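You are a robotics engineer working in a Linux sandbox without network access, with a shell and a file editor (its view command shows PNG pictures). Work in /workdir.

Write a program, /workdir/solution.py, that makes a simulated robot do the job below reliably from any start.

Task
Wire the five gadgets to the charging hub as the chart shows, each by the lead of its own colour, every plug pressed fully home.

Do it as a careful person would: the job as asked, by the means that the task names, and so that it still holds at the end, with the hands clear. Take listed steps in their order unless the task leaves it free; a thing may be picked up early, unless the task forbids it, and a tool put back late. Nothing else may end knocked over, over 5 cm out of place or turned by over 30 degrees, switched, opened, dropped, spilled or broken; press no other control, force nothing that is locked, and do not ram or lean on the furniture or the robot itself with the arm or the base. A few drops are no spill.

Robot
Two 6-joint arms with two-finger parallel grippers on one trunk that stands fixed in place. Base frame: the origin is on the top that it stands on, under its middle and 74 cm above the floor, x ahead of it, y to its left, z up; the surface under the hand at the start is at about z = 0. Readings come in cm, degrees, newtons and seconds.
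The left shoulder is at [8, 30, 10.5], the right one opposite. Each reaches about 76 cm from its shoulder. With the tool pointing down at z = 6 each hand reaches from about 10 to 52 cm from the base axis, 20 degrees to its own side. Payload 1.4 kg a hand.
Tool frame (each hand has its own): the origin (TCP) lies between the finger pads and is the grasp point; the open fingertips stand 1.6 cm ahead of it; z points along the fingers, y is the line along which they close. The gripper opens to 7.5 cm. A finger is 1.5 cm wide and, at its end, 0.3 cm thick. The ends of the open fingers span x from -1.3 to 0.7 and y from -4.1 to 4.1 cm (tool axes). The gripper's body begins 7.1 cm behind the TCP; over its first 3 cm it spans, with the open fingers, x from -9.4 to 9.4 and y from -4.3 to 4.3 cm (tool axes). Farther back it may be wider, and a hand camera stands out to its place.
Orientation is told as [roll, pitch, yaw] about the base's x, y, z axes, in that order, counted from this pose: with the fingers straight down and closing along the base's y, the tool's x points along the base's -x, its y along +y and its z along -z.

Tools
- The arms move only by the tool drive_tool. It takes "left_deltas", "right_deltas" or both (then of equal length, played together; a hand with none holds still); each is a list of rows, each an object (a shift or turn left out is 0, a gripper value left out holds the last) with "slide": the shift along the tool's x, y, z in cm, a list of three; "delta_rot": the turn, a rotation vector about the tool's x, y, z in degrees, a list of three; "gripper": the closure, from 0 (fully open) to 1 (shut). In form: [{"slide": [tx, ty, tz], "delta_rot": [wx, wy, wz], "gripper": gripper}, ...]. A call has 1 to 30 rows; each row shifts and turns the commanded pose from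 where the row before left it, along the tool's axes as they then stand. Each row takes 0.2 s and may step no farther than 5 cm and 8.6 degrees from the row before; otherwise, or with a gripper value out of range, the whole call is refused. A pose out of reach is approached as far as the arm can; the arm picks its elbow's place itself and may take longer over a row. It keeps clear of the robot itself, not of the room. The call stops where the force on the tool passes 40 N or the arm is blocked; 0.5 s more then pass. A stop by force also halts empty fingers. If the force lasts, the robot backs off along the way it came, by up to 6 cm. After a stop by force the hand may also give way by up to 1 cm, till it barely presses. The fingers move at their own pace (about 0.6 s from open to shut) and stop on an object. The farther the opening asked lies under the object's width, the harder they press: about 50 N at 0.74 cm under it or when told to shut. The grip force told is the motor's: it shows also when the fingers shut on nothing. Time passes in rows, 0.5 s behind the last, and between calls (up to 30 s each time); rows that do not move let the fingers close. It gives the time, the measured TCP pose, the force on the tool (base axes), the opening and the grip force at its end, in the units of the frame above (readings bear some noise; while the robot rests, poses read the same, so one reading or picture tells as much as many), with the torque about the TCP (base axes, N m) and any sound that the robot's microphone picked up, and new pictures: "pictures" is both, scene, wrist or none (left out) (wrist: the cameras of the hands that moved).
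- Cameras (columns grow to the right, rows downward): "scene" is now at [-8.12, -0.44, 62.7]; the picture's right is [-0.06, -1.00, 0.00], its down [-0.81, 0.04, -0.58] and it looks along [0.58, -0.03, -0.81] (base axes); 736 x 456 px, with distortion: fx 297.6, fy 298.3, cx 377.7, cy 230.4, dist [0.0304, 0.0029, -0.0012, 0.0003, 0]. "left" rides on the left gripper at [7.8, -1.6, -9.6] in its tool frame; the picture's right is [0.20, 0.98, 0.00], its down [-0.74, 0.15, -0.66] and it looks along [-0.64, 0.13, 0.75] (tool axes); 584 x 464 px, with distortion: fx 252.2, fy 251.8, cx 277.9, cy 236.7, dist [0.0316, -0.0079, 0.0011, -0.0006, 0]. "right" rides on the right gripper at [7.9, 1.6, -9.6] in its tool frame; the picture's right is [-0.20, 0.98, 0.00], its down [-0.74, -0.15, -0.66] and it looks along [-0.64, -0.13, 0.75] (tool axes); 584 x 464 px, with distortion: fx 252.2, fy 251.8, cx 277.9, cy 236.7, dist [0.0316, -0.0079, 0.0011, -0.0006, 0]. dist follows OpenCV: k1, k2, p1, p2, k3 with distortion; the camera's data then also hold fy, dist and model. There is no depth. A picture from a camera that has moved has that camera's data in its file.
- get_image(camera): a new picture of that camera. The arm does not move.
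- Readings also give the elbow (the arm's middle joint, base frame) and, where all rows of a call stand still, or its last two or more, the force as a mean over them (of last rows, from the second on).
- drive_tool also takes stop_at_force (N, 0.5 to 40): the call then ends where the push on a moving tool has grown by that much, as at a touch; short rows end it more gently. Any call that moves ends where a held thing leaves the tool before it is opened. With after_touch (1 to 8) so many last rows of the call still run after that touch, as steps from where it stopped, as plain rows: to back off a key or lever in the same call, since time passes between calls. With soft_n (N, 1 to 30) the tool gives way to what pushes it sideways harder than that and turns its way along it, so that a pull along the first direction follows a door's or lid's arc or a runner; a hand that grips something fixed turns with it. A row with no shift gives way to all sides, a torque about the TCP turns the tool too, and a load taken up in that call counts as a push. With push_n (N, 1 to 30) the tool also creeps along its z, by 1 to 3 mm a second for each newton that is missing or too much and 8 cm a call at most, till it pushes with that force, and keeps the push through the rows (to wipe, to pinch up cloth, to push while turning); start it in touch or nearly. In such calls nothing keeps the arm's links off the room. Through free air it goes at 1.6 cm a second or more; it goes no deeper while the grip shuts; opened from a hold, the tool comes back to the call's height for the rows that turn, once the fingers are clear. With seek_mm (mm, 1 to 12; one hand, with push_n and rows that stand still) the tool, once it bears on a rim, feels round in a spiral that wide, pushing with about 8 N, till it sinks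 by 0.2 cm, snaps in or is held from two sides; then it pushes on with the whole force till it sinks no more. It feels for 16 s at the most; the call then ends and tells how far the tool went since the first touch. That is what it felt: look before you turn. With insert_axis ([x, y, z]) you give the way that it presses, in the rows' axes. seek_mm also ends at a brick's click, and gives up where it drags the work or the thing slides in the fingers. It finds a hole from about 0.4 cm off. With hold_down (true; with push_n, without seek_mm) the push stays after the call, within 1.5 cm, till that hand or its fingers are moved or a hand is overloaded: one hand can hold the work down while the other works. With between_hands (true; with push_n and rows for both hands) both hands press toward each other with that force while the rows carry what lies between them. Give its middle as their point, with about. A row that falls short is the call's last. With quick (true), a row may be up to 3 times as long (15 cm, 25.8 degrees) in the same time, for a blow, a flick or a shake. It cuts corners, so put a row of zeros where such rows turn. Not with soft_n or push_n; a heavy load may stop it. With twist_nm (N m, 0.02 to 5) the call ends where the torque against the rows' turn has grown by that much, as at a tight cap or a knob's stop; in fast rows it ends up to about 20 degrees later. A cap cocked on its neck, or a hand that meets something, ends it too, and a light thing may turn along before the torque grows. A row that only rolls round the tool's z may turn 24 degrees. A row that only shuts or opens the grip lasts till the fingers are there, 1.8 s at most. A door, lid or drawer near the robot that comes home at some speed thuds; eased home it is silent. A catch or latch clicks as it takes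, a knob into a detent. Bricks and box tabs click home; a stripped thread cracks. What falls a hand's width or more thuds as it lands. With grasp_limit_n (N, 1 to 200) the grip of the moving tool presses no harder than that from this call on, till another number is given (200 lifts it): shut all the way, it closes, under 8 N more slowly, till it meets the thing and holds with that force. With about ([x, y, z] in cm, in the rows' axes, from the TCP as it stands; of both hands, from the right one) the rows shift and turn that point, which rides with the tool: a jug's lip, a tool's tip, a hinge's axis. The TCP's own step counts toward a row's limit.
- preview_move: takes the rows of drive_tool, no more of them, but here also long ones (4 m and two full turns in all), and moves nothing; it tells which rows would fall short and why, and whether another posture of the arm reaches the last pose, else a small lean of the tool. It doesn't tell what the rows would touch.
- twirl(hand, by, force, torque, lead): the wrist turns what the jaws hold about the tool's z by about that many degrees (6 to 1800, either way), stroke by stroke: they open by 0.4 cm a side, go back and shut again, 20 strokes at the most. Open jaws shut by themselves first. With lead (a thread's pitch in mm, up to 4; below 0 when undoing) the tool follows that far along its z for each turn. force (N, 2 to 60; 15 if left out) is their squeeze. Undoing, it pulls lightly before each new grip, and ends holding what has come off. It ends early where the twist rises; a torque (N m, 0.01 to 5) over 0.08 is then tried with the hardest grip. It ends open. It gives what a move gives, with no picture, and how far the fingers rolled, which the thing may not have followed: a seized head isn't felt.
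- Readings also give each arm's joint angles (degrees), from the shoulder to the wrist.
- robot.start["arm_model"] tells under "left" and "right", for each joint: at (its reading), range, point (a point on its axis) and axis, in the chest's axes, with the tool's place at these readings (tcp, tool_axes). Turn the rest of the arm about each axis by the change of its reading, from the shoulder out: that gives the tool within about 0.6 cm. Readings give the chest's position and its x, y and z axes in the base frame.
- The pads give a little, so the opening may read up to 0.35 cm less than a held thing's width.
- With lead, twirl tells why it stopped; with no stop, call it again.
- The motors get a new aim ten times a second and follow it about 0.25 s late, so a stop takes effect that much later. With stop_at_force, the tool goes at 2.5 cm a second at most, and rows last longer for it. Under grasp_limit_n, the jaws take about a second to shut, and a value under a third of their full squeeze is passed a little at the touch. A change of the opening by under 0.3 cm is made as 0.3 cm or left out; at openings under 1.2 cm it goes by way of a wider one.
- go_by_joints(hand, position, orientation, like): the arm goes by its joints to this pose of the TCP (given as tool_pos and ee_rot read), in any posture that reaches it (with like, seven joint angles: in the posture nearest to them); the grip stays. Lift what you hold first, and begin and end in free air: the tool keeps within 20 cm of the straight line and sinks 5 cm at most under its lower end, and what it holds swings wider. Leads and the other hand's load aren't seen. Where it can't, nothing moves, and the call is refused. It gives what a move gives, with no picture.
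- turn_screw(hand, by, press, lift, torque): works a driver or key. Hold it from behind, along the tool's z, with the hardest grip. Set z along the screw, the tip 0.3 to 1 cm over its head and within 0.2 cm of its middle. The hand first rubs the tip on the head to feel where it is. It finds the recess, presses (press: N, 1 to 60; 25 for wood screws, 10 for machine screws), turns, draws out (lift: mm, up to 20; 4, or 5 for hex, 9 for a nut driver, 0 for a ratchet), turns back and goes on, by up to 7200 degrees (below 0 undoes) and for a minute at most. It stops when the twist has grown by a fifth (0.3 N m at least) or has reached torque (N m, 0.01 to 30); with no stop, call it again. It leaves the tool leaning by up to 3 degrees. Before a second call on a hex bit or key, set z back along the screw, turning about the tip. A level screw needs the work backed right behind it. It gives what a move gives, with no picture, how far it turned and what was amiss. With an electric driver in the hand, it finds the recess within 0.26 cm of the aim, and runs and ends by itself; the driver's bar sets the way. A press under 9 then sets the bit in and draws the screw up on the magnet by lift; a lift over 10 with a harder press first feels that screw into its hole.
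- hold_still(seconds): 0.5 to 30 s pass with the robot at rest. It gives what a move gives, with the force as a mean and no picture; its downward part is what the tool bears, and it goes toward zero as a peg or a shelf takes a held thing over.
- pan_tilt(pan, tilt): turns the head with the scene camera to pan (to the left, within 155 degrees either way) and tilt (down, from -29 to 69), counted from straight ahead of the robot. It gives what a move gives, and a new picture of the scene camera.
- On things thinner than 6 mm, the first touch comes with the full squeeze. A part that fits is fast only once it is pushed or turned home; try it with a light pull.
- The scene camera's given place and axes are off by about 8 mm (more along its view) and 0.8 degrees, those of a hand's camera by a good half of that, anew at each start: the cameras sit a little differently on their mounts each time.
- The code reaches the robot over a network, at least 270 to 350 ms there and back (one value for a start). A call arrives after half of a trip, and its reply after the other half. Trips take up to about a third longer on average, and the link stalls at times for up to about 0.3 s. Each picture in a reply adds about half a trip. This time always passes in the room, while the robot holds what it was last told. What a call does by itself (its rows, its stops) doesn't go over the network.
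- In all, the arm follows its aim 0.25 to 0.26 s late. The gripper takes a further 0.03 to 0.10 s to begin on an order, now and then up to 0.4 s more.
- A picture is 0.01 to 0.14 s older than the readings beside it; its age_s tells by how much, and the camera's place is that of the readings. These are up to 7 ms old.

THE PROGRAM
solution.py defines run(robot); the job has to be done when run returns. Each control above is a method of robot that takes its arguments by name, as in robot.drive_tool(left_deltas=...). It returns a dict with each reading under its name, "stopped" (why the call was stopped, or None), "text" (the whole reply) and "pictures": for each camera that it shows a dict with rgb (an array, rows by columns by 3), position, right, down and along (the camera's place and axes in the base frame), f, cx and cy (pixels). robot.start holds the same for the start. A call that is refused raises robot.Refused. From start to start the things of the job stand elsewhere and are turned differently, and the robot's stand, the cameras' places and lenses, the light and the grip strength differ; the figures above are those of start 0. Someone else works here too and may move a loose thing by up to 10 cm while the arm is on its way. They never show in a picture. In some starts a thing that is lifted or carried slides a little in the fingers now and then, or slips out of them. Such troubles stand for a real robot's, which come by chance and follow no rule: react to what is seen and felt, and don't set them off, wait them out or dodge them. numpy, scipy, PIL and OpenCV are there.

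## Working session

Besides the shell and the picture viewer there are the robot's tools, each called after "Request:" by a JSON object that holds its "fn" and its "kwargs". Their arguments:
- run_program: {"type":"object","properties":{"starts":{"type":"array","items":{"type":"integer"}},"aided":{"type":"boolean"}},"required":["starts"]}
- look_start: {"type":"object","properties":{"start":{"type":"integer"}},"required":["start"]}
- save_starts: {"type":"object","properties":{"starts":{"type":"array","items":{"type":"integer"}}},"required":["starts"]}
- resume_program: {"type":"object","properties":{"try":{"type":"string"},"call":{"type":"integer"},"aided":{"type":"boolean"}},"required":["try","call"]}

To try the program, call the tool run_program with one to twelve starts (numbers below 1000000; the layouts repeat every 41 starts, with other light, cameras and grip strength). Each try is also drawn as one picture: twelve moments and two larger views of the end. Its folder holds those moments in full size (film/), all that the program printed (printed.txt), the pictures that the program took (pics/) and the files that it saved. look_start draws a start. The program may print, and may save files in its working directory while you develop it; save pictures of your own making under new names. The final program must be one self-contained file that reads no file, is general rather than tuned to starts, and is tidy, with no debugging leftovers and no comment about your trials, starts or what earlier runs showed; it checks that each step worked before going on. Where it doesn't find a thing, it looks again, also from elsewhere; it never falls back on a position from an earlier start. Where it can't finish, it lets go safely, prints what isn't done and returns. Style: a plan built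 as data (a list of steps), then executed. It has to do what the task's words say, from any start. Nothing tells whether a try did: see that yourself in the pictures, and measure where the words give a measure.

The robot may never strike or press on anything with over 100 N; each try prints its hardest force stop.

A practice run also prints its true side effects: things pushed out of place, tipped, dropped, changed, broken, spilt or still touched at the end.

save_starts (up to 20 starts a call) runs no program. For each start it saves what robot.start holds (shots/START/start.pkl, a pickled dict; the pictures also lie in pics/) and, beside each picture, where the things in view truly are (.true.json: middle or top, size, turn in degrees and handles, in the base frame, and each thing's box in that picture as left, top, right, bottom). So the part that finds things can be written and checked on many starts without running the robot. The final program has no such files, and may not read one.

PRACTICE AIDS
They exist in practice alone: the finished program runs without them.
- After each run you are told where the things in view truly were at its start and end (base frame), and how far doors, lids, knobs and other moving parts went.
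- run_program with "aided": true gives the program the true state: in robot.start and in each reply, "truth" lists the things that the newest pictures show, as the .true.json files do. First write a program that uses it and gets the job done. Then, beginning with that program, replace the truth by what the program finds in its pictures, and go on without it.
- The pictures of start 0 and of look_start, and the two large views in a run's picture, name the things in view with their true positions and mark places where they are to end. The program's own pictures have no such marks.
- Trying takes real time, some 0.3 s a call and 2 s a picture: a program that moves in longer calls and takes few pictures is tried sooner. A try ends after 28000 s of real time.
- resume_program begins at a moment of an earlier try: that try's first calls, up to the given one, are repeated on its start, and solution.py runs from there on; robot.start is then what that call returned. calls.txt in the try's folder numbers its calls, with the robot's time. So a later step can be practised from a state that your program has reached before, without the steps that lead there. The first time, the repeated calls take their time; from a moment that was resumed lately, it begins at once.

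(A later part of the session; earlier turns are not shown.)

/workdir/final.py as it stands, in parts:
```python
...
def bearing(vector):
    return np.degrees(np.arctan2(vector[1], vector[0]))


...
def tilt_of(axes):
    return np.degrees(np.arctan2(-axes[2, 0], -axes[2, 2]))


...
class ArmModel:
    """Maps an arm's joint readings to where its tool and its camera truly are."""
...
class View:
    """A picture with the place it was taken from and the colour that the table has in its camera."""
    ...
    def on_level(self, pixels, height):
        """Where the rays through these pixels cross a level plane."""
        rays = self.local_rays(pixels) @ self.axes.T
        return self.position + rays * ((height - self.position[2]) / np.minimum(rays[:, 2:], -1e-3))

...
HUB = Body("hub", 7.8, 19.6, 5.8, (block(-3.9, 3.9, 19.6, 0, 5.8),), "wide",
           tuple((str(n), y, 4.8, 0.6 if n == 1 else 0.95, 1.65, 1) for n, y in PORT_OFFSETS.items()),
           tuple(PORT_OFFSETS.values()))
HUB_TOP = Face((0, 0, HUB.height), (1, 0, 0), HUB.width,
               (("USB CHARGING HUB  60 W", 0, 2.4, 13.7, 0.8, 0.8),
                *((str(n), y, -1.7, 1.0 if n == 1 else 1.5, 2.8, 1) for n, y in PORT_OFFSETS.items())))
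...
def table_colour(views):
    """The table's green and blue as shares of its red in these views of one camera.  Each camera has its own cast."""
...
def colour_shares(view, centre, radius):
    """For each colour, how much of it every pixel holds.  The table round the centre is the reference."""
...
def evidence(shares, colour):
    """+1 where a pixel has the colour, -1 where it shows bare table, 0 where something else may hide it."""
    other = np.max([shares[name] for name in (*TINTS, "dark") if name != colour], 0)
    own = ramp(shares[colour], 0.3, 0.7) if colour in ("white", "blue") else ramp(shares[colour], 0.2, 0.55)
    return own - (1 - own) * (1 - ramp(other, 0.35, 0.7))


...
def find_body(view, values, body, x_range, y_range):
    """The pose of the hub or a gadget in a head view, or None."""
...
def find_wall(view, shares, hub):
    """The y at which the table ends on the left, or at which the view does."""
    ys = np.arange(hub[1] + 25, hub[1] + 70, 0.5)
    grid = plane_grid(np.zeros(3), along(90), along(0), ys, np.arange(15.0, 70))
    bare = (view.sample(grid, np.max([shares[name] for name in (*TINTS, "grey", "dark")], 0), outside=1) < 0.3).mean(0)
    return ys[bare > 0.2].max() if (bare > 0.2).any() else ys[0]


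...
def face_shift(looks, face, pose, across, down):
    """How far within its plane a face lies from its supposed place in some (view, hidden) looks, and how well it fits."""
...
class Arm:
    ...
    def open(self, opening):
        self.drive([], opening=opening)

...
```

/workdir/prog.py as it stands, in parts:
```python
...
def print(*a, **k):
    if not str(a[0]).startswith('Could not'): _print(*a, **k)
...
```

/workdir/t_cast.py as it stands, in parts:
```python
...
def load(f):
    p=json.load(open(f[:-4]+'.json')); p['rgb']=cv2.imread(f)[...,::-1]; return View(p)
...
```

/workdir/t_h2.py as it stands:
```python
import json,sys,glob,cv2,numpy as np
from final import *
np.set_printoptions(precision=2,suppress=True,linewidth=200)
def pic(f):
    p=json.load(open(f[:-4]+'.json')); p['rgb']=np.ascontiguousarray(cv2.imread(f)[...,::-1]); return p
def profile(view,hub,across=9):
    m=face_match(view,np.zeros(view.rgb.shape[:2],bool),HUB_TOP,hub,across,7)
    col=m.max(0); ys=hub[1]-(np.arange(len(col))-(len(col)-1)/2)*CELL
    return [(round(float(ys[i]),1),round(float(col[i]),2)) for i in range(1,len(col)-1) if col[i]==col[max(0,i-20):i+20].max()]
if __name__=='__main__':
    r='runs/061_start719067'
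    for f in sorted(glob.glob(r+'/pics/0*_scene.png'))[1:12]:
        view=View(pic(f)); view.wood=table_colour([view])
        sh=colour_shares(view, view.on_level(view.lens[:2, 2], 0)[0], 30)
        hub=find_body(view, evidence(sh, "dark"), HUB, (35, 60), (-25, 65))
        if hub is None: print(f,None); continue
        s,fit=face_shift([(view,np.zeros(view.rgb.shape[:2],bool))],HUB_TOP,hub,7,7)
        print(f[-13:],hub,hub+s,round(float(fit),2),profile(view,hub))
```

View /workdir/runs/061_start622417/film.png

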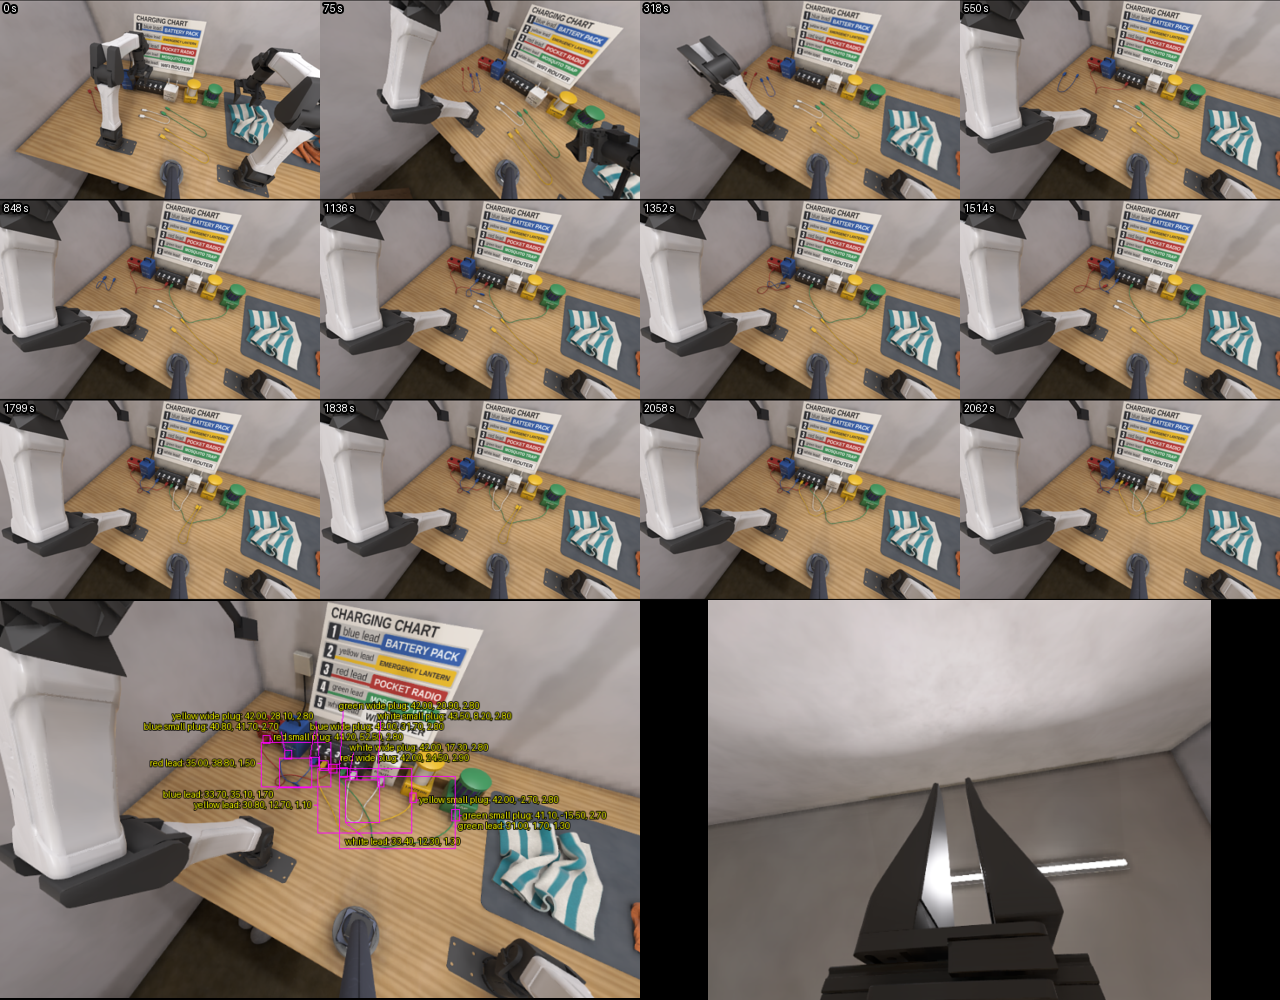

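```bash
cd /workdir && grep -c "was blocked" runs/0[3-6]*/log.txt runs/0[56]*/printed.txt | grep -v ":0"; grep -h "was blocked" runs/0[45]*/log.txt | cut -c1-330 | head -20
```

```text
runs/032_start206/log.txt:2
runs/061_start622417/printed.txt:5
```

```bash
cd /workdir && ls runs/061_start622417/film | head -40; grep -B3 -A3 "was blocked" runs/032_start206/log.txt | cut -c1-250 | head -30; cat > t_h5.py <<'E'
import pickle,re,time
from t_h2 import *
r='runs/061_start622417'; s=pickle.load(open('shots/719067/start.pkl','rb'))
fs=sorted(glob.glob(r+'/pics/*.png'),key=lambda f:int(re.findall(r'pics/(\d+)',f)[0]))
view=View(pic(fs[3])); print(fs[3]); view.wood=table_colour([view])
sh=colour_shares(view, view.on_level(view.lens[:2, 2], 0)[0], 30)
hub=find_body(view, evidence(sh, "dark"), HUB, (35, 60), (-25, 65))
sft,fit=face_shift([(view,np.zeros(view.rgb.shape[:2],bool))],HUB_TOP,hub,7,7)
print(hub,sft,fit,find_wall(view,sh,hub+sft*(fit>0.5)))
m=ArmModel('left',s)
for f in fs:
    n,c=re.findall(r'(\d+)_(\w+).png',f)[-1]; n=int(n)
    if n>56 and n<520 and c=='left':
        v=View(pic(f)); axes=v.axes@m.mount[1].T; pos=v.position-axes@m.mount[0]
        print(n,pos.round(0),round(bearing(axes[:,2])),round(tilt_of(axes)),end=' | ')
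    elif 56<n<520 and c=='scene': print('S',n)
E
python3 t_h5.py
```

```text
00_0s.png
01_75s.png
02_318s.png
03_550s.png
04_848s.png
05_1136s.png
06_1352s.png
07_1514s.png
08_1799s.png
09_1838s.png
10_2058s.png
11_2062s.png
#257 t=697.5 
l 13 [43.14 27.77  3.35] [  0.3  -0.1  -4.9 -17.4  -0.2  -0.1] [-21.3   0.5   2.9] 1.29
press 17 [ 1.08  0.29 -0.14] [-21.3   0.5   2.9] False
#258 t=701.5  ## ['stopped in row 13 (left hand): the arm was blocked; the commanded pose is now the measured one']
l 13 [42.75 27.73  3.11] [  0.6   0.2  -7.2 -28.   -0.6   0.3] [-1.4 -1.  -0.3] 1.29
  raise the left arm stopped: stopped in row 13 (left hand): the arm was blocked; the commanded pose is now the measured one
#259 t=704.7 
l 11 [40.82 27.7   3.7 ] [-0.4 -1.2  0.4  1.4 -0.1 -0.7] [ 1.6 -0.2  0.6] 1.29
#260 t=706.4 
runs/061_start622417/pics/009_scene.png
[48.53 27.66  0.  ] [-0.17 -1.22  0.  ] 0.72121733 77.44514091968274
59 [36. 41.  9.] 2 48 | 65 [37. 53.  9.] 2 47 | S 93
95 [43. 12. 20.] -65 20 | 114 [38.  7.  9.] -3 47 | S 123
S 124
126 [20. 48.  9.] 76 2 | S 145
147 [12. 61.  8.] 96 5 | S 163
165 [32. 64. 10.] 24 44 | 170 [36. 54. 10.] 3 44 | 172 [37. 54.  6.] 5 28 | 173 [40. 53.  4.] 2 44 | 177 [42. 54.  6.] 3 46 | S 188
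190 [32. 69. 10.] 34 45 | 196 [34. 24. 10.] -1 45 | 198 [35. 24.  6.] -2 28 | 199 [38. 24.  5.] -1 46 | 202 [40. 24.  6.] -1 46 | S 213
215 [24. 42.  9.] 60 1 | S 230
232 [18. 63.  8.] 90 4 | S 246
248 [18. 63.  8.] 89 4 | S 263
265 [17. 63.  9.] 87 5 | S 279
281 [13. 58.  8.] 95 3 | S 296
S 317
S 340
342 [32.  4.  9.] -48 45 | 347 [34. 20. 11.] -3 46 | 348 [35. 21.  6.] -3 27 | 349 [38. 20.  5.] -2 46 | 352 [40. 20.  6.] -2 47 | S 363
365 [25. 64.  9.] 73 4 | S 379
381 [23. 63.  9.] 77 4 | S 401
403 [22. 16.  8.] -48 3 | S 416
418 [21. 16.  8.] -48 4 | S 435
437 [21. 17.  8.] -50 4 | S 452
454 [28. 10.  9.] -32 45 | 461 [34. 32. 10.] 1 46 | 462 [35. 32.  6.] 1 28 | 463 [38. 32.  5.] 0 51 | 467 [40. 32.  5.] 0 52 | S 479
481 [35. 26.  8.] -85 41 | S 487
489 [34. 28.  8.] -24 2 | S 503
505 [26. 38.  8.] 57 3 | 512 [32. 35.  4.] 26 0 | 
```

```bash
cd /workdir && sed -n 914,962p solution.py; python3 - <<'E'
import cv2,numpy as np
r='/workdir/runs/061_start622417/pics/'
a=np.hstack([cv2.resize(cv2.imread(r+n+'_scene.png')[90:330,100:400],(584,464),interpolation=cv2.INTER_CUBIC) for n in ('230','246')])
b=np.hstack([cv2.imread(r+n+'.png')[::-1,::-1] for n in ('232_left','265_left')])
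cv2.imwrite('/workdir/v/a.png',np.vstack([a,b]))
E
grep -n "^def " solution.py | sed -n '/look_closely/,$p' | tr '\n' ' '
```

```text
PARKED = np.array([0, -35, 70, 28, 0, 0.0])  # reared up, out of the head camera's way
READY = np.array([0, -20, 85, 70, 0, 0.0])
OPENING = 7.5
FRICTION = np.array([0.42, 0.6, 0.7, 0.62, 0.55, 0.52])  # the lead that a joint needs to move at all
LINK_RADII = (4.0, 4.8, 3.6, 4.0)
# The hand as balls (x, y, z, radius) in the tool's axes; a finger's y counts outward from its pad.
FINGER = np.array([(0.7, 0.1, 1.6, 0), (-1.3, 0.1, 1.6, 0), (-2.2, 0.4, -0.5, 0), (-3.6, 0.6, -2.6, 0), (-6, 0.8, -4.8, 0),
                   (0.7, 0, -1.5, 0), (0.7, 1.6, -1.7, 0), (0.7, 3.2, -5, 0), (-3, 3, -6, 0)])
PALM = np.array([(x, y, z, 0) for x in (-9.4, -6, -2.7, 0.6) for y in (-4.3, -1.5, 1.5, 4.3) for z in (-7.1, -10)]
                + [(-4.4, 0, -12, 3.3), (-4.4, 0, -15.5, 3.3), (3.5, 0, -12, 1.2)])
BALL = np.array([v / np.linalg.norm(v) for v in itertools.product((-1, 0, 1), repeat=3) if any(v)])
TRUNK = (0, 0, 0, 4.5, 4.5, 70)
ARM_BASES = [(x, 30 * side, 0, *size) for side in (1, -1) for x, *size in ((7, 6, 6, 15.5), (6, 5.3, 11.5, 6))]


@dataclass(frozen=True)
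class Room:
    """What a moving arm has to keep clear of."""
    boxes: tuple  # (x, y, heading, half depth, half width, height), standing on the table
    wall: float
    floor: float = 0.0
    load: tuple = ()  # balls in the tool's axes for what the hand holds

    @staticmethod
    def gaps(balls, boxes):
        boxes = np.array(boxes, float)
        offset = balls[:, None, :2] - boxes[:, :2]
        cosine, sine = np.cos(np.radians(boxes[:, 2])), np.sin(np.radians(boxes[:, 2]))
        beyond = np.stack([abs(offset[..., 0] * cosine + offset[..., 1] * sine) - boxes[:, 3],
                           abs(offset[..., 1] * cosine - offset[..., 0] * sine) - boxes[:, 4],
                           balls[:, None, 2] - boxes[:, 5]])
        return np.linalg.norm(np.maximum(beyond, 0), axis=0) + np.minimum(beyond.max(0), 0) - balls[:, 3:]

    def clearance(self, arm, q, opening):
        corners, axes = arm.model.links(q)
        hand = np.vstack([(FINGER + [0, opening / 2, 0, 0]) * [1, side, 1, 1] for side in (1, -1)]
                         + [PALM, [*arm.model.mount[0], 1.8], *self.load])
        hand[:, :3] = corners[-1] + (hand[:, :3] + TCP_FROM_WRIST) @ axes.T
        links = np.vstack([np.c_[np.linspace(a, b, count), np.full(count, radius)]
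                           for a, b, radius, count in zip(corners, corners[1:], LINK_RADII, (6, 2, 7, 3))])
        outward = np.cross(corners[-1] - corners[-2], along(q[0] + 90)) / WRIST
        balls = np.vstack([hand, links[3:], [*corners[-1] + 5.3 * outward, 3.8]])  # the last is the wrist's motor
        own_arm = np.linalg.norm(hand[:, None, :3] - links[:5, :3], axis=2) - hand[:, 3:] - links[:5, 3]
        body = min(self.gaps(balls, [TRUNK]).min(), self.gaps(hand, ARM_BASES).min(), own_arm.min()) - arm.shyness
        return min(self.gaps(balls, self.boxes).min(), body,
                   (self.wall - balls[:, 1] - balls[:, 3]).min(), (balls[:, 2] - balls[:, 3]).min() - self.floor)


def box_round(body, pose, grow=0.0):
1900:def look_closely(station, arm, colour, shape, pose): 1928:def was_missed(station, colour, pose): 1932:def pinch(arm, pose, hold, width, grip=0.0): 1947:def take_plug(station, arm, colour, end, pose, hold): 1965:def look_at_cord(station, arm, colour, spot): 1979:def take_cord(station, arm, colour, spot, hold): 1993:def is_free(station, colour, spot): 1997:def grips(station, pose, back, leans=(0,), tilts=(PLUG_TILT, 20, 0)): 2006:def set_down(arm, pose, hold, opening): 2012:def carry_plug(station, arm, goal): 2031:def riding(pose, frame, goals): 2038:def on_course(course, lengths): 2042:def apex(course, near): 2049:def hairpin(station, colour, offsets): 2068:def way_to_socket(station, colour, end, poses): 2075:def would_kink(station, colour, end, pose): 2081:def in_the_lane(station, colour, end, poses): 2087:def disorder(station, colour, end, handy): 2099:def hanging_path(arm, hold, stops): 2114:def lay_out_goals(station, colour, end, plugs, frame, spot): 2134:def plan_lay_out(station, colour, end, offsets): 2167:def lay_out(station, colour, end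, need): 2187:def relay_goals(station, colour, end, pose, headings, stretch): 2212:def plan_relay(station, colour, end, pose, holds, stretch=False, part_way=False): 2226:def lay_down(station, colour, end, arm, hold, behind, goal): 2233:def relay(station, colour, end, pose, leans, part_way=False): 2243:def pulls(station, colour, end, pose, spot): 2257:def draw_cord(station, colour, end, pose, spots): 2272:def tug(station, colour, end): 2283:def clear_way(station, boxes): 2296:def draw_off(station, colour): 2320:def is_begun(station, colour): 2324:def free_leads(station): 2505:def insert(station, arm, colour, end): 2524:def press_again(station, arm, colour, end): 2544:def make_handy(station, colour, end, pose): 2551:def make_ready(station, colour, end): 2564:def connect(station, colour, end): 2595:def stand_unplugged(station): 2599:def connect_arched(station): 2607:def check_plugs(station): 2645:def wiring_plan(station): 2658:def works(station, step): 2670:def wire(station): 2687:def run(robot): 
```

View /workdir/v/a.png

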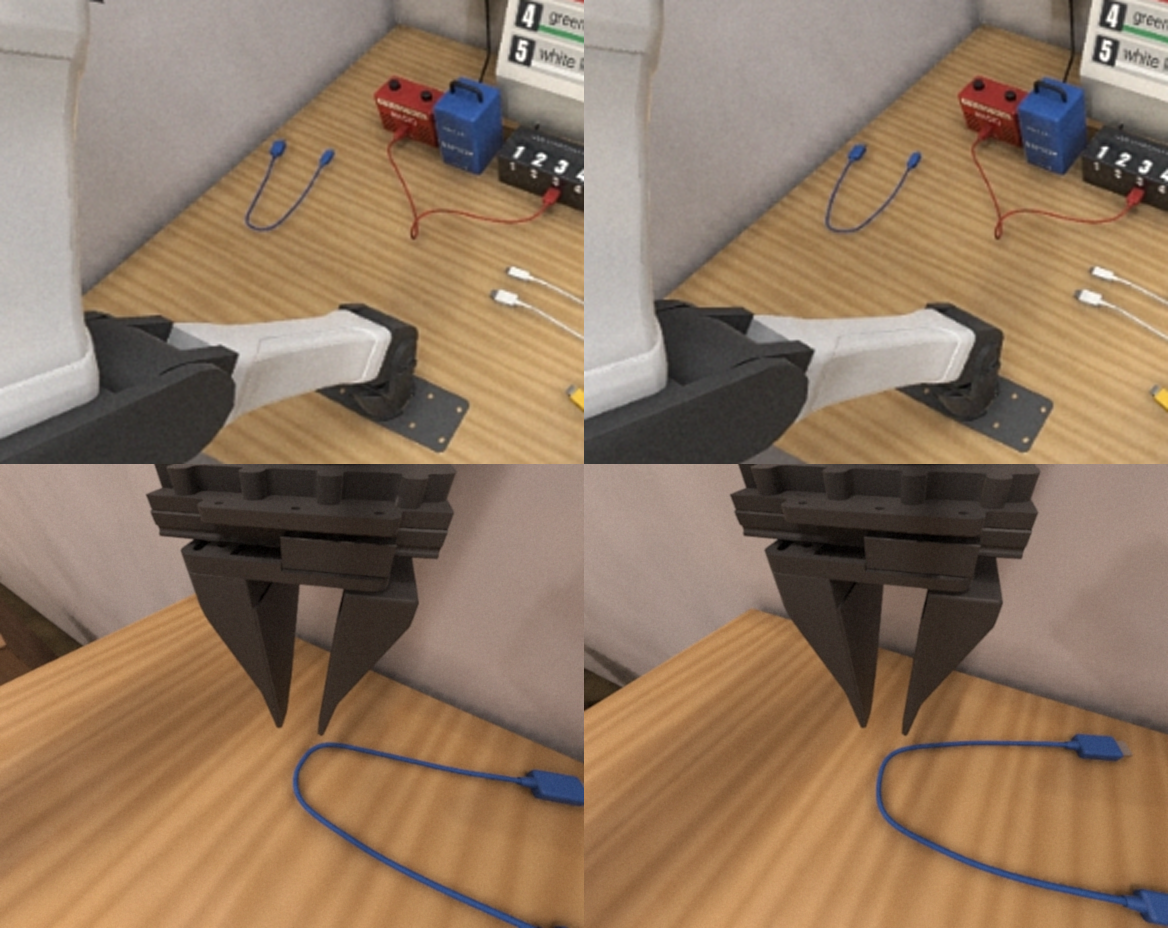

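```bash
cd /workdir && sed -n 1900,2330p solution.py
```

```text
def look_closely(station, arm, colour, shape, pose):
    """Checks with the hand's camera that a plug still lies there, and gives its pose more exactly."""
    view, hidden = arm.look()
    middle = placed(np.array([-BY_HANDLE, 0, 0]), pose)
    shares = colour_shares(view, middle, 14)
    found = find_plugs(view, shares, colour, shape, hidden | covered(view, fixed_solids(station, colour)),
                       (middle[0] - 4.5, middle[0] + 4.5), (middle[1] - 4.5, middle[1] + 4.5), 0.1, 3)
    twins = [place for place in station.loose[colour].values() if distance(place, pose) > 0.5]
    found = [s if s.quality > 0.9 else s.toward(pose[2]) for s in found
             if all(distance(s.pose, place) > 1.5 for place in twins) and s.quality > (0.3 if distance(s.middle, middle) < 1.5 else 0.7)]
    same, opposite = ([s.pose for s in found if distance(s.middle, middle) < 1.5 and abs(wrap(s.pose[2] - heading)) < 25]
                      for heading in (pose[2], pose[2] + 180))
    two_tailed = station.second_look and opposite and not same
    if (two_tailed or is_entangled(view, shares, colour, shape, [*same, pose][0])) and not was_missed(station, colour, pose):
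        station.misses.append((colour, pose))
        raise Trouble(f"a cord lies over or against the {colour} plug")
    if same:  # the hand's slanting view is sure across its line of sight; along it, the head's steep one is better
        sight_line = along(bearing(middle - view.position))
        return same[0] - 0.75 * np.clip((same[0] - pose) @ sight_line, -0.8, 0.8) * sight_line
    if found and not station.second_look:
        station.second_look = colour, middle, min(found, key=lambda sighting: distance(sighting.middle, middle)).pose
        raise Trouble(f"the {colour} plug lies otherwise than it seemed")
    handle = covered(view, [placed(plug_solids(shape)[0], pose)]) & ~hidden
    if handle.sum() > 50 and shares[colour][handle].mean() < 0.2:
        raise Trouble(f"the {colour} plug is no longer where it was")
    return pose


def was_missed(station, colour, pose):
    return any(name == colour and distance(place, pose) < 0.8 for name, place in station.misses)


def pinch(arm, pose, hold, width, grip=0.0):
    """Feels for the table with the fingertips on either side of something so wide and closes them."""
    arm.settle(*tool_at(pose, hold, 1.6), within=0.12, step=2.0)
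    if arm.pose[0][2] > tool_at(pose, hold, 2.4)[0][2]:
        raise Trouble("something holds the hand up")
    for depth in (0.35, 0.7, 1.05):
        arm.move(*tool_at(pose, hold, -depth), push=(0 * UP, FINGER_HEEL), step=0.7)
        if arm.pose[0][2] > tool_at(pose, hold, 0.27 - depth)[0][2]:
            break
    if abs(hold[1][2, 1]) > 0.05:  # a leaning hand stands on one finger and has to sink as it closes
        arm.move(*tool_at(pose, hold, -depth - 0.25), push=(0 * UP, FINGER_HEEL), opening=width + 0.4, still=3)
    arm.station.second_look = None
    arm.shut(grip)


def take_plug(station, arm, colour, end, pose, hold):
    """Looks at a lying plug from close by and grips it.  Gives False if it stands on edge or aslant between the fingers."""
    shape, other = plug_shape(colour, end), other_end(end)
    arm.travel(arm.model.joints(*tool_at(pose, hold, HOVER)), station.room(), opening=shape.width + 1.5, look=True)
    seen = look_closely(station, arm, colour, shape, pose)
    station.misses.append((colour, pose))
    pinch(arm, seen, hold, shape.width)
    misfit = {name: arm.opening + 0.1 - plug_shape(colour, name).width for name in ENDS}
    if abs(misfit[other]) < 0.12 and (colour, other) not in station.plugged:
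        station.misses.pop()
        station.identified[colour] = other, pose
        raise Trouble(f"this is the {colour} plug for the {other}")
    if arm.opening < 0.6 or misfit[end] > 0.27:
        raise Trouble(f"the fingers have not closed on the {colour} plug alone")
    station.misses.pop()
    return -0.14 < misfit[end] < 0.1


def look_at_cord(station, arm, colour, spot):
    """Where the hand's camera finds the cord that the head saw at this spot, and how high: one in the air seems farther off."""
    view, hidden = arm.look()
    cord = np.where(hidden, np.float32(0.3), ramp(colour_shares(view, spot, 14)[colour], 0.1, 0.6))
    seemed = np.r_[spot[:2], 0.2]
    toward_head = (station.scene[0].position - seemed) / station.scene[0].position[2]
    heights, asides, slants = np.array(list(itertools.product(np.arange(0, 6, 0.2), np.arange(-1, 1.05, 0.1), (0, 0.2, -0.2)))).T
    places = seemed + np.outer(heights, toward_head) + np.outer(asides, along(spot[2] + 90))
    ways = along(spot[2]) + np.outer(slants, along(spot[2] + 90))
    shown = view.sample(places[:, None] + np.linspace(-0.8, 0.8, 9)[:, None] * ways[:, None], cord).mean(1)
    best = np.argmax(shown - 0.05 * heights - 0.2 * abs(asides))
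    return np.r_[places[best, :2], spot[2]], heights[best]


def take_cord(station, arm, colour, spot, hold):
    arm.travel(arm.model.joints(*tool_at(spot, hold, HOVER)), station.room(), opening=CORD_OPENING, look=True)
    station.misses.append((colour, spot))
    seen, height = look_at_cord(station, arm, colour, spot)
    hold = hold[0] + (height > 2) * (height - 0.4) * UP, hold[1]
    pinch(arm, seen, hold, 0.4, CORD_GRIP)
    if arm.opening > CORD_GRIP + 0.07 and not arm.squeezes:
        arm.shut(CORD_GRIP - 0.06)
    arm.move(*tool_at(seen, hold, 1.0), step=1.0)
    if not arm.squeezes or arm.opening > 0.5:
        raise Trouble(f"the fingers have not closed on the {colour} cord alone")
    station.misses.pop()


def is_free(station, colour, spot):
    return crowding(station, colour, spot, 0, 0.6) < CROWDED and not was_missed(station, colour, spot)


def grips(station, pose, back, leans=(0,), tilts=(PLUG_TILT, 20, 0)):
    """The arms and holds with which a plug or a cord can be taken, the handiest first."""
    room = station.room(grow=0.4, floor=-5)
    for lean, tilt, heading, arm in itertools.product(leans, tilts, (0, 180), station.arms):
        hold = plug_hold(heading, tilt, lean, back)
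        if can_take(arm, pose, hold, room, 3):
            yield arm, hold


def set_down(arm, pose, hold, opening):
    arm.move(*tool_at(pose, hold, 0.2), step=1.0)
    arm.open(opening)
    arm.move(*tool_at(pose, hold, HOVER), step=2.0)


def carry_plug(station, arm, goal):
    position, axes = arm.pose
    lifted = position + max(CARRY + 1.7 - position[2], 0) * UP, axes
    path = arm.level_route(lifted, goal, station.room(), arm.opening, (0, 4))
    if path is None:
        raise Trouble(f"the {arm.hand} arm has no low way for the plug")
    arm.follow((arm.straight(lifted) or []) + path, step=2.5, look=True)


# ---------------------------------------------------------------- laying a whole lead out anew
# A lead is a springy hairpin.  Lifted by its bend it comes free of the others and hangs in its own shape.

# How far the bend has gone back and how high it is while a lead is laid, in lengths of the hairpin.
LAYING = ((0, 1.12), (0.35, 0.88), (0.7, 0.52), (0.92, 0.12), (1, 0.03))
HAIRPIN_GAP = 4.4
# Where a lead may be lifted, in cm from its bend toward the hub's plug.  In each further group it is likelier to twist.
BEND_SPOTS = (0.2, 1, -0.5, 1.8), (2.6, -1.2, -2), (3.4, -3, 4.2, -4, 5, -5)


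def riding(pose, frame, goals):
    """Where a pose gets to if it rides along with a frame that goes to these poses."""
    x, y, _ = (pose - frame) @ rz(frame[2])
    cosine, sine = np.cos(np.radians(goals[..., 2])), np.sin(np.radians(goals[..., 2]))
    return goals + np.stack([x * cosine - y * sine, x * sine + y * cosine, 0 * sine + pose[2] - frame[2]], -1)


def on_course(course, lengths):
    return np.array([np.interp(lengths, np.arange(len(course)), column) for column in course.T]).T


def apex(course, near):
    """How far along its course a bend is midway between its two strands."""
    before, after = on_course(course, near - np.array([3, 4.5, 7])), on_course(course, near + np.array([3, 4.5, 7]))
    middles, lengths = (before + after) / 2, near + np.arange(-2, 2, 0.1)
    return lengths[abs((on_course(course, lengths) - middles[1]) @ along(bearing(middles[2] - middles[0]) + 90)).argmin()]


def hairpin(station, colour, offsets):
    """The free spots so far from a lead's bend, the poses of its plugs when it is at ease, and the frame between these."""
    course, shown = trace_lead(station, colour)
    plugs = station.loose[colour]
    turning = (course[6:, 2] - course[:-6, 2]) * shown[3:-3]
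    off_middle = abs(np.arange(len(turning)) - len(turning) // 2) * len(plugs) / 2
    k = np.argmax(abs(turning) - 6 * off_middle ** 2)
    if abs(turning[k]) < 50:
        return [], None, None
    length = apex(course, k + 3)
    bend = on_course(course, length) + [0, 0, 90 * np.sign(turning[k])]
    if len(plugs) < 2 or abs(distance(*plugs.values()) - HAIRPIN_GAP) > 1.2 or abs(wrap(np.subtract(*plugs.values())[2])) > 25:
        plugs = {end: bend + rz(bend[2]) @ [GADGETS[colour].cord / 2 + 2, side * HAIRPIN_GAP / 2, 0] for end, side in zip(ENDS, (1, -1))}
    middle = np.mean(list(plugs.values()), 0)
    spots = [np.r_[on_course(course, n)[:2], on_course(course, n + np.arange(-1, 2))[:, 2].mean()]
             for n in np.add(length, offsets) if 0 < n < len(shown) - 1 and shown[round(n)]]
    return [spot for spot in spots if is_free(station, colour, spot)], plugs, np.r_[middle[:2], bearing(middle - bend)]


def way_to_socket(station, colour, end, poses):
    """How far forward, and how far outward from its other strand, a plug has to go from these poses to its socket."""
    x, y = (station.socket(colour, end)[2][:2] - [STAND_OFF, 0] - poses[..., :2]).T
    cosine, sine = np.cos(np.radians(poses[..., 2])), np.sin(np.radians(poses[..., 2]))
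    return x * cosine + y * sine, (y * cosine - x * sine) * (1 if end == "hub" else -1)


def would_kink(station, colour, end, pose):
    """Whether the first plug of a lead would be pushed back along its own cord or drawn across the other strand."""
    forward, outward = way_to_socket(station, colour, end, pose)
    return outward < (7 if -forward > 0.45 * GADGETS[colour].cord else -5)


def in_the_lane(station, colour, end, poses):
    """How far the second plug lies in the way of the first one's cord, which would come to lie over it."""
    x, y = abs(station.socket(colour, end)[2] - poses).T[:2]
    return np.maximum(9 - y, 0) * ramp(x, 18, 12)


def disorder(station, colour, end, handy):
    """How badly a loose lead lies for being plugged in with this end first, from 0 to 3."""
    plugs = station.loose[colour]
    kinks = end in plugs and would_kink(station, colour, end, plugs[end])
    if not handy or len(plugs) < len(ENDS) or any(crowding(station, colour, pose, BY_HANDLE, 2.0) > CROWDED for pose in plugs.values()):
        return 2 + kinks
    second, as_found = plugs[other_end(end)], station.on_top != colour
    if as_found and (kinks or not any(grips(station, second, BY_HANDLE))):
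        return 2 + kinks
    return int(in_the_lane(station, colour, end, second) > 5 or as_found and is_crossed(station, colour))


def hanging_path(arm, hold, stops):
    """The joint path of a hand that holds a cord, through stops (x, y, heading, height).  Up high it may lean outward."""
    path = []
    for a, b in zip(stops, stops[1:]):
        for stop in np.linspace(a, b, int(np.linalg.norm((b - a) / [2, 2, 6, 2])) + 2)[1:]:
            position, axes = tool_at(stop, hold, stop[3])
            spot = stop[[0, 1, 3]]
            leans = (turn(-lean * along(bearing(spot - arm_base(arm.hand)) + 90)) for lean in np.arange(0, min(6 + 3 * spot[2], 60), 3))
            joints = (arm.model.joints(spot + lean @ (position - spot), lean @ axes) for lean in leans)
            path.append(next((q for q in joints if q is not None), None))
            if path[-1] is None or len(path) > 1 and abs(path[-1] - path[-2]).max() > 30:
                return None
    return path


def lay_out_goals(station, colour, end, plugs, frame, spot):
    """Poses for a hairpin's frame with both plugs on bare table and the first one near its socket, the best first."""
    socket = station.socket(colour, end)[2]
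    goals = np.array(list(itertools.product(np.arange(station.hub[0] - 11, 16, -2.5), socket[1] + np.arange(-15, 31, 2.5),
                                            np.arange(-30, 121, 15))))
    first, second, bend = (riding(pose, frame, goals) for pose in (plugs[end], plugs[other_end(end)], spot))
    forward, outward = way_to_socket(station, colour, end, first)
    cost = (0.12 * np.hypot(forward, outward) + 0.15 * np.maximum(-forward, 0) + 0.5 * np.maximum(3 - 0.3 * forward - outward, 0)
            + 0.02 * abs(wrap(first[:, 2])) + 0.1 * np.maximum(station.hub[0] - 16 - goals[:, 0], 0)
            + 0.05 * np.hypot(*way_to_socket(station, colour, other_end(end), second))
            + 0.3 * np.maximum(station.hub[1] - 48 - bend[:, 1], 0) + 0.3 * np.maximum(13 - bend[:, 0], 0)
            + 4 * clutter(station, colour, bend) + 0.6 * in_the_lane(station, colour, end, second))
    for poses in (first, second):
        cost += 6 * clutter(station, colour, poses) + 3 * clutter(station, colour, poses, 1.6)
    middles = np.c_[(goals[:, :2] + bend[:, :2]) / 2, np.zeros((len(goals), 2))]
    roomy = (Room.gaps(middles, [TRUNK, *ARM_BASES]).min(1) > 4) & (np.maximum(first, second)[:, 1] < station.wall - 6)
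    order = [k for k in np.argsort(cost) if roomy[k]]
    return zip(cost[order], goals[order], first[order], second[order], bend[order])


def plan_lay_out(station, colour, end, offsets):
    """The arm, the hold, the spot on the bend, the path and the bend's last pose for laying a lead out.  Or None."""
    spots, plugs, frame = hairpin(station, colour, offsets)
    room, height = station.room(floor=-5), LAYING[0][1] * (GADGETS[colour].cord / 2 + 2)
    takers = {name: arms_for_socket(station, colour, name) for name in ENDS}

    def takeable(name, pose):
        return any(can_take(arm, pose, plug_hold(), room, 12) for arm in takers[name])

    best, lowest = None, 28
    for tilt, (rank, spot) in itertools.product(CORD_TILTS, enumerate(spots)):
        handicap = 0.12 * tilt + 0.7 * rank
        lifts = [(arm, hold, hanging_path(arm, hold, [np.r_[spot, 0], np.r_[spot, height]]))
                 for arm, hold in (grips(station, spot, 0, tilts=(tilt,)) if handicap + 3 < lowest else ())]
        lifts = [(arm, hold, path) for arm, hold, path in lifts if arm.is_clear(path, room, 0.2, CORD_OPENING)]
        for cost, goal, first, second, bend in lay_out_goals(station, colour, end, plugs, frame, spot) if lifts else ():
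            if handicap + cost > lowest:
                break
            usable = [lift for lift in lifts if can_take(lift[0], bend, lift[1], room)]
            if not usable or not takeable(end, first):
                continue
            cost += handicap + 4 * (not takeable(other_end(end), second))
            bend[2] = spot[2] + wrap(bend[2] - spot[2])
            stroke = (distance(goal, bend) + 2.5) * along(goal[2])
            stops = [np.r_[spot, height], *(np.r_[bend + (1 - back) * stroke, rise * height / LAYING[0][1]] for back, rise in LAYING)]
            for arm, hold, lift in usable if cost < lowest else ():
                path = hanging_path(arm, hold, stops)
                if arm.is_clear(path, room, 0.2, CORD_OPENING):
                    best, lowest = (arm, hold, spot, lift + path, bend), cost
                    break
    return best


def lay_out(station, colour, end, need):
    """Lifts a lead by its bend and lays it on top of the others, with this end handy to its socket.  Gives False if no arm can."""
    plan = next(filter(None, (plan_lay_out(station, colour, end, offsets) for offsets in BEND_SPOTS[:need])), None)
    if plan:
        arm, hold, spot, path, bend = plan
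        take_cord(station, arm, colour, spot, hold)
        arm.follow(path, step=1.5)
        if not arm.squeezes:
            station.misses.append((colour, spot))
            raise Trouble(f"the {colour} cord has slipped")
        set_down(arm, bend, hold, CORD_OPENING)
        station.on_top = colour
    return bool(plan)


# ---------------------------------------------------------------- shifting one plug

TRAIL = 12  # a cord this far behind its plug hardly follows when the plug is shifted


def relay_goals(station, colour, end, pose, headings, stretch):
    """Poses at which a plug may be laid down, the best first: on the way to its socket, or with the cord drawn out.

    Each comes with the angle through which the trailing cord would like to turn the plug.
    """
    socket, other = station.socket(colour, end)[2], other_end(end)
    goals = np.array(list(itertools.product(np.arange(station.hub[0] - 12, 11, -3), pose[1] + np.arange(-36, 37, 3), headings)))
    goals = goals[goals[:, 1] > station.hub[1] - 44]
    drawn = goals - trace_lead(station, colour, end)[0][TRAIL - 3]
    strains = wrap(bearing(drawn.T) - goals[:, 2])
    cost = (0.6 * np.hypot(*(goals - pose).T[:2]) + 0.4 * np.hypot(*(goals - socket).T[:2]) + 0.05 * abs(goals[:, 2])
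            + 0.001 * strains ** 2 + 0.5 * np.maximum(TRAIL - np.hypot(*drawn.T[:2]), 0) + 30 * clutter(station, colour, goals))
    if (colour, other) in station.plugged:
        away = goals - station.socket(colour, other)[2]
        spare = 0.9 * GADGETS[colour].cord - np.hypot(*away.T[:2])
        cost += 3 * np.maximum(-spare, 0) + 4 * np.maximum(spare + 7 - 0.9 * GADGETS[colour].cord, 0)
        cost += 8 * np.maximum(5 - gaps_to(goals, anchored_strand(station, colour, other)), 0)
        cost += stretch * (2 * abs(spare) + 0.2 * abs(wrap(goals[:, 2] - bearing(away.T))))
    elif other in station.loose[colour]:
        cost += 4 * np.maximum(6 - np.hypot(*(goals - station.loose[colour][other]).T[:2]), 0)
    cost += sum(3 * np.maximum(15 - np.hypot(*(goals - place).T[:2]), 0) for name, place in station.on_edge if name == colour)
    order = [k for k in np.argsort(cost)[:1500] if abs(strains[k]) < (80 if stretch else 110)]
    return zip(goals[order], strains[order])


def plan_relay(station, colour, end, pose, holds, stretch=False, part_way=False):
    """A way to lay a plug where an arm that reaches its socket can take it from behind, or just part of the way round.  Or None."""
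    room, takers = station.room(floor=-5), arms_for_socket(station, colour, end)
    headings = pose[2] - np.sign(pose[2]) * np.array([55, 70, 85]) if part_way else np.arange(-105, 106, 15)
    for goal, strain in relay_goals(station, colour, end, pose, headings, stretch) if holds else ():
        behind = goal - 5 * along(goal[2])
        if part_way or any(can_take(arm, goal + [0, 0, 0.55 * strain], plug_hold(), room, 8 + 0.25 * abs(strain)) for arm in takers):
            for arm, hold in holds:
                if can_take(arm, goal, hold, room) and can_take(arm, behind, hold, room):
                    if arm.level_route(tool_at(pose, hold, CARRY), tool_at(behind, hold, 2), room, 2.0, (0,)):
                        return arm, hold, behind, goal
    return None


def lay_down(station, colour, end, arm, hold, behind, goal):
    """Carries a gripped plug to its goal, coming from behind so that the lead lies straight."""
    carry_plug(station, arm, tool_at(behind, hold, 2))
    arm.move(*tool_at(goal, hold, 1.2), step=1.5)
    set_down(arm, goal, hold, plug_shape(colour, end).width + 1.8)


def relay(station, colour, end, pose, leans, part_way=False):
    """Lays a plug down anew, clear of other things and pointing toward the sockets.  Gives False if no arm can."""
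    holds = list(itertools.islice(grips(station, pose, BY_HANDLE, leans), 8))
    plan = plan_relay(station, colour, end, pose, holds, part_way=part_way)
    if plan:
        take_plug(station, plan[0], colour, end, pose, plan[1])
        lay_down(station, colour, end, *plan)
    return bool(plan)


def pulls(station, colour, end, pose, spot):
    """Shifts of a spot on the cord that would bring the plug at this pose into the open, the best first."""
    shifts = np.array([length * along(heading) for length in (6, 10, 14) for heading in range(0, 360, 20)])
    if (colour, other_end(end)) in station.plugged:
        anchor = station.socket(colour, other_end(end))[2]
        surely_loose = distance(spot, pose) < 11  # farther on, the course may have jumped to the other strand
        slack = max(surely_loose * (0.95 * GADGETS[colour].cord - distance(spot, pose)), distance(spot, anchor) + 0.5)
        shifts = shifts[np.hypot(*(spot + shifts - anchor).T[:2]) < slack]
    places = pose + shifts
    cost = (np.maximum(abs(places[:, 0] - station.hub[0] + 18) - 4, 0) + 0.25 * abs(places[:, 1] - station.socket(colour, end)[2][1])
            + 1.5 * np.maximum(shifts @ along(spot[2]) + 3, 0) + 10 * clutter(station, colour, places))
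    return shifts[np.argsort(cost)][:8]


def draw_cord(station, colour, end, pose, spots):
    """Draws the part of a lead at this pose into the open by one of these spots on its cord.  Gives False if no arm can."""
    room = station.room(floor=-5)
    for spot in (spot for spot in spots if is_free(station, colour, spot)):
        holds = list(grips(station, spot, 0, tilts=CORD_TILTS))
        for shift, (arm, hold) in itertools.product(pulls(station, colour, end, pose, spot) if holds else (), holds):
            path = arm.straight(tool_at(spot + shift, hold, 1.2), tool_at(spot, hold, 1.2))
            if arm.is_clear(path, room, 0.2, 1.0) and can_take(arm, spot + shift, hold, room):
                take_cord(station, arm, colour, spot, hold)
                arm.follow(path, step=1.0)
                set_down(arm, spot + shift, hold, CORD_OPENING)
                return True
    return False


def tug(station, colour, end):
    """Draws a plug that cannot be seen or gripped into the open by its cord.  Gives False if no arm can."""
    course, shown = trace_lead(station, colour, end)
    course += [0, 0, 180]
    last_seen = course[shown.argmax()]
    pose = station.loose[colour].get(end, last_seen + 3.2 * along(last_seen[2]))
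    if (colour, other_end(end)) in station.plugged:  # a pull on that strand would drag what it is plugged into
        shown &= gaps_to(course, anchored_strand(station, colour, other_end(end))) > 1.5
    return draw_cord(station, colour, end, pose, course[2:-5][shown[2:-5]][:20])


def clear_way(station, boxes):
    """Draws a loose lead out of these boxes on the table.  Gives False if there is none that can be."""
    for colour in GADGETS:
        for end, pose in station.loose[colour].items():
            course, shown = trace_lead(station, colour, end)
            lead = np.vstack([pose, pose - 2 * along(pose[2]), course[shown] + [0, 0, 180]])
            gaps = Room.gaps(np.c_[lead[:, :2], np.zeros((len(lead), 2))], boxes).min(1)
            worst = np.argmax(gaps < 0.4)
            if gaps[worst] < 0.4 and draw_cord(station, colour, end, lead[worst], lead[max(worst, 4):][:20]):
                return True
    return False


def draw_off(station, colour):
    """Lifts a plug round the thing that its lead is caught on and lays the lead along the table.  Gives False if no arm can."""
    room = station.room(floor=-5)
    for end, pose in station.loose[colour].items():
        course = trace_lead(station, colour, end)[0]
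        snag, far_end = course[course[:, 0].argmax()], course[-1]
        halfway, wide = (pose + far_end + 2 * snag) / 4, 8 * along(bearing(course[0] - far_end))
        side = np.sign(far_end[1] - snag[1])
        holds = list(grips(station, pose, BY_HANDLE))
        for top, ahead, back, heading, (arm, hold) in itertools.product((42, 32), (14, 8, 20), (20, 24), (pose[2], 85 * side), holds):
            goal = np.array([station.hub[0] - back, far_end[1] + side * ahead, 85 * side])
            stops = [np.r_[pose, 0], np.r_[pose, 12]] + [
                np.r_[min(x, rail_x(station.hub)), y, heading, share * top]
                for (x, y, _), share in ((halfway + wide, 0.6), (snag, 0.72), (halfway - wide, 1))]
            if can_take(arm, goal, hold, room):
                path = hanging_path(arm, hold, [*stops, np.r_[goal - 16 * along(goal[2]), top], np.r_[goal, CARRY]])
                if arm.is_clear(path, room, 0.2, 2.0):
                    take_plug(station, arm, colour, end, pose, hold)
                    arm.follow(path, step=1.0)
                    set_down(arm, goal, hold, plug_shape(colour, end).width + 1.5)
                    return True
    return False


def is_begun(station, colour):
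    return any((colour, end) in station.plugged for end in ENDS)


def free_leads(station):
    """Draws off the leads that are caught round the hub or a gadget."""
    for colour in GADGETS:
        for _ in range(3):
            if is_begun(station, colour) or not is_draped(station, colour) or is_arched(station, colour) or not draw_off(station, colour):
                break
            survey_plugs(station)
```

Request:
{"fn": "save_starts", "kwargs": {"starts": [622417]}}

```text
shots/622417: start.pkl, pics/000_scene.true.json, pics/000_right.true.json, pics/000_left.true.json
```

```bash
cd /workdir && sed -n 977,1019p solution.py; sed -n 1159,1243p solution.py
```

```text
class Arm:
    """One arm.  Its soft joints trail the command, so it is told a learned lead beyond each goal."""

    def __init__(self, station, hand):
        self.station, self.hand = station, hand
        self.model = ArmModel(hand, station.reply)
        self.told = self.q
        self.lead = {1: FRICTION.copy(), -1: -FRICTION}
        self.parked = False
        self.trail = []  # the joint commands since it was last parked, the latest first
        self.shyness = 0.0  # a further gap to the robot's body, which grows whenever the robot balks at a move
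        self.rest_height = 0.0  # the height of the TCP at which what it holds stands on the table
        self.wood = None  # the table's colour in this hand's camera

    @property
    def q(self):
        return read_joints(self.station.reply, self.hand)

    @property
    def pose(self):
        return self.model.tool(self.q)

    @property
    def opening(self):
        return self.station.reply[self.hand + "_width"]

    @property
    def squeezes(self):
        return self.station.reply[self.hand + "_gripper_force"] > 1.5

    @property
    def middle_lead(self):
        return (self.lead[1] + self.lead[-1]) / 2

    def solids(self, q, opening):
        """Convex solids that cover the arm in a picture."""
        corners, axes = self.model.links(q)
        tcp = corners[-1] + axes @ TCP_FROM_WRIST
        hand = [(FINGER[:, :3] + [0, opening / 2, 0]) * [1, side, 1] for side in (1, -1)] + [block(-9.4, 0.9, 9.4, -10, -5.6)]
        return [tcp + part @ axes.T for part in hand] + [
            np.vstack([a + radius * BALL, b + radius * BALL])
            for a, b, radius in zip([corners[0] * [1, 1, 0], *corners], [*corners, tcp - 13 * axes[:, 2]], (5.5, 5.3, 6, 5, 5, 4))]

    def travel(self, goal, room, opening=None, **options):
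        """Goes to these joint readings through free air."""
        if goal is None:
            raise Trouble(f"the {self.hand} arm cannot reach that far")
        self.station.other(self).park(room)
        if self.parked:
            self.parked = False
            self.drive([READY])
        self.follow(self.route(self.q, goal, room, max(self.opening, opening or 0)), opening=opening, **options)

    def let_go(self, room):
        position, axes = self.pose
        if self.squeezes:
            with contextlib.suppress(Trouble):
                self.move(position * [1, 1, 0] + self.rest_height * UP, axes, step=1.0)
        self.open(min(self.opening + 1.6, OPENING))
        position, axes = self.pose
        margin = min(0, room.clearance(self, self.q, self.opening)) - 0.1
        up, back = [7 * UP], [backed_off(self.pose, 7)[0] - position, -9 * axes[:, 2]]
        for shift in (back + up if tilt_of(axes) > 48 else up + back) + [2 * UP - 6 * along(0)]:
            path = self.straight((position + shift, axes))
            if self.is_clear(path, room, margin):
                with contextlib.suppress(Trouble):
                    return self.follow(path, step=2.0)

    def fold(self):
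        """Goes from near READY to PARKED.  The move by joints leaves the command exactly known again."""
        position, axes = forward(self.hand, READY)
        orientation = Rotation.from_matrix(axes @ DOWN).as_euler("xyz", degrees=True)
        self.station.call("go_by_joints", hand=self.hand, position=position.tolist(), orientation=orientation.tolist())
        self.told = READY
        self.drive([PARKED])
        self.parked, self.trail = True, []

    def way_home(self, room):
        """A joint path to READY.  Out of a tight corner it first leads back the way the arm came."""
        back = [self.q, *self.trail]
        for count in range(0, len(back), 10):
            with contextlib.suppress(Trouble):
                return back[1:count] + self.route(back[count], READY, room, self.opening)
        raise Trouble(f"the {self.hand} arm has no free way home")

    def park(self, room):
        if not self.parked:
            self.drive(self.way_home(room))
            self.fold()

# ---------------------------------------------------------------- the robot and what it knows

# Calibration poses: (swing from the hub's bearing, reach, height, heading against the swing, tilt).
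TOUR = [(0, 26, 27, 0, 30), (-25, 32, 23, 35, 28), (0, 38, 23, 0, 22), (20, 33, 23, -35, 28), (10, 26, 20, -15, 35),
        (18, 24, 11, -45, 38), (0, 23, 9, 0, 42), (0, 23, 14, 0, 12), (-22, 24, 11, 45, 38), (-12, 28, 21, -15, 35),
        (8, 30, 31, 15, 48)]


class Station:
    def __init__(self, robot):
        self.robot, self.reply = robot, robot.start
        self.arms = [Arm(self, hand) for hand in SIDE]
        self.head = HeadModel()
        self.wood = None  # the table's colour in the head camera
        self.snaps, self.pops = 0, 0  # how often a plug was heard to go home and to come loose
        self.hub, self.wall, self.ports = None, None, None
        self.gadgets = {}  # colour -> pose
        self.measured = set()  # the gadgets whose pose was read off their lettering
        self.pushes = dict.fromkeys(GADGETS, 0)  # how often each was pushed against the rail
        self.plugged = []  # (colour, end), where the end is "hub" or "gadget"
        self.stuck = []  # those among them that have not snapped, but would not come out either
        self.identified = {}  # colour -> (end, place) of a plug that the fingers have told from the other by its width
        self.misses = []  # (a lead's colour or a gadget's name, place) where a hand has failed to find it
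        self.on_edge = []  # (colour, place) where a plug that stands on edge has been tried
        self.on_top = None  # the lead that was laid out last
        self.second_look = None  # (colour, where the head saw it, its pose from close by) of a plug on which the cameras differ
        self.loose = {}  # colour -> end -> pose of the plugs that lie on the table
        self.scene = None

    def call(self, name, **arguments):
        try:
            self.reply = getattr(self.robot, name)(**arguments)
        except self.robot.Refused as refusal:
            raise Trouble(f"the robot refused {name}: {refusal}") from refusal
        heard = " ".join(re.findall(r"heard: (.*)", self.reply["text"]))
        self.snaps, self.pops = self.snaps + heard.count("snap"), self.pops + heard.count("pop")
        return self.reply
```

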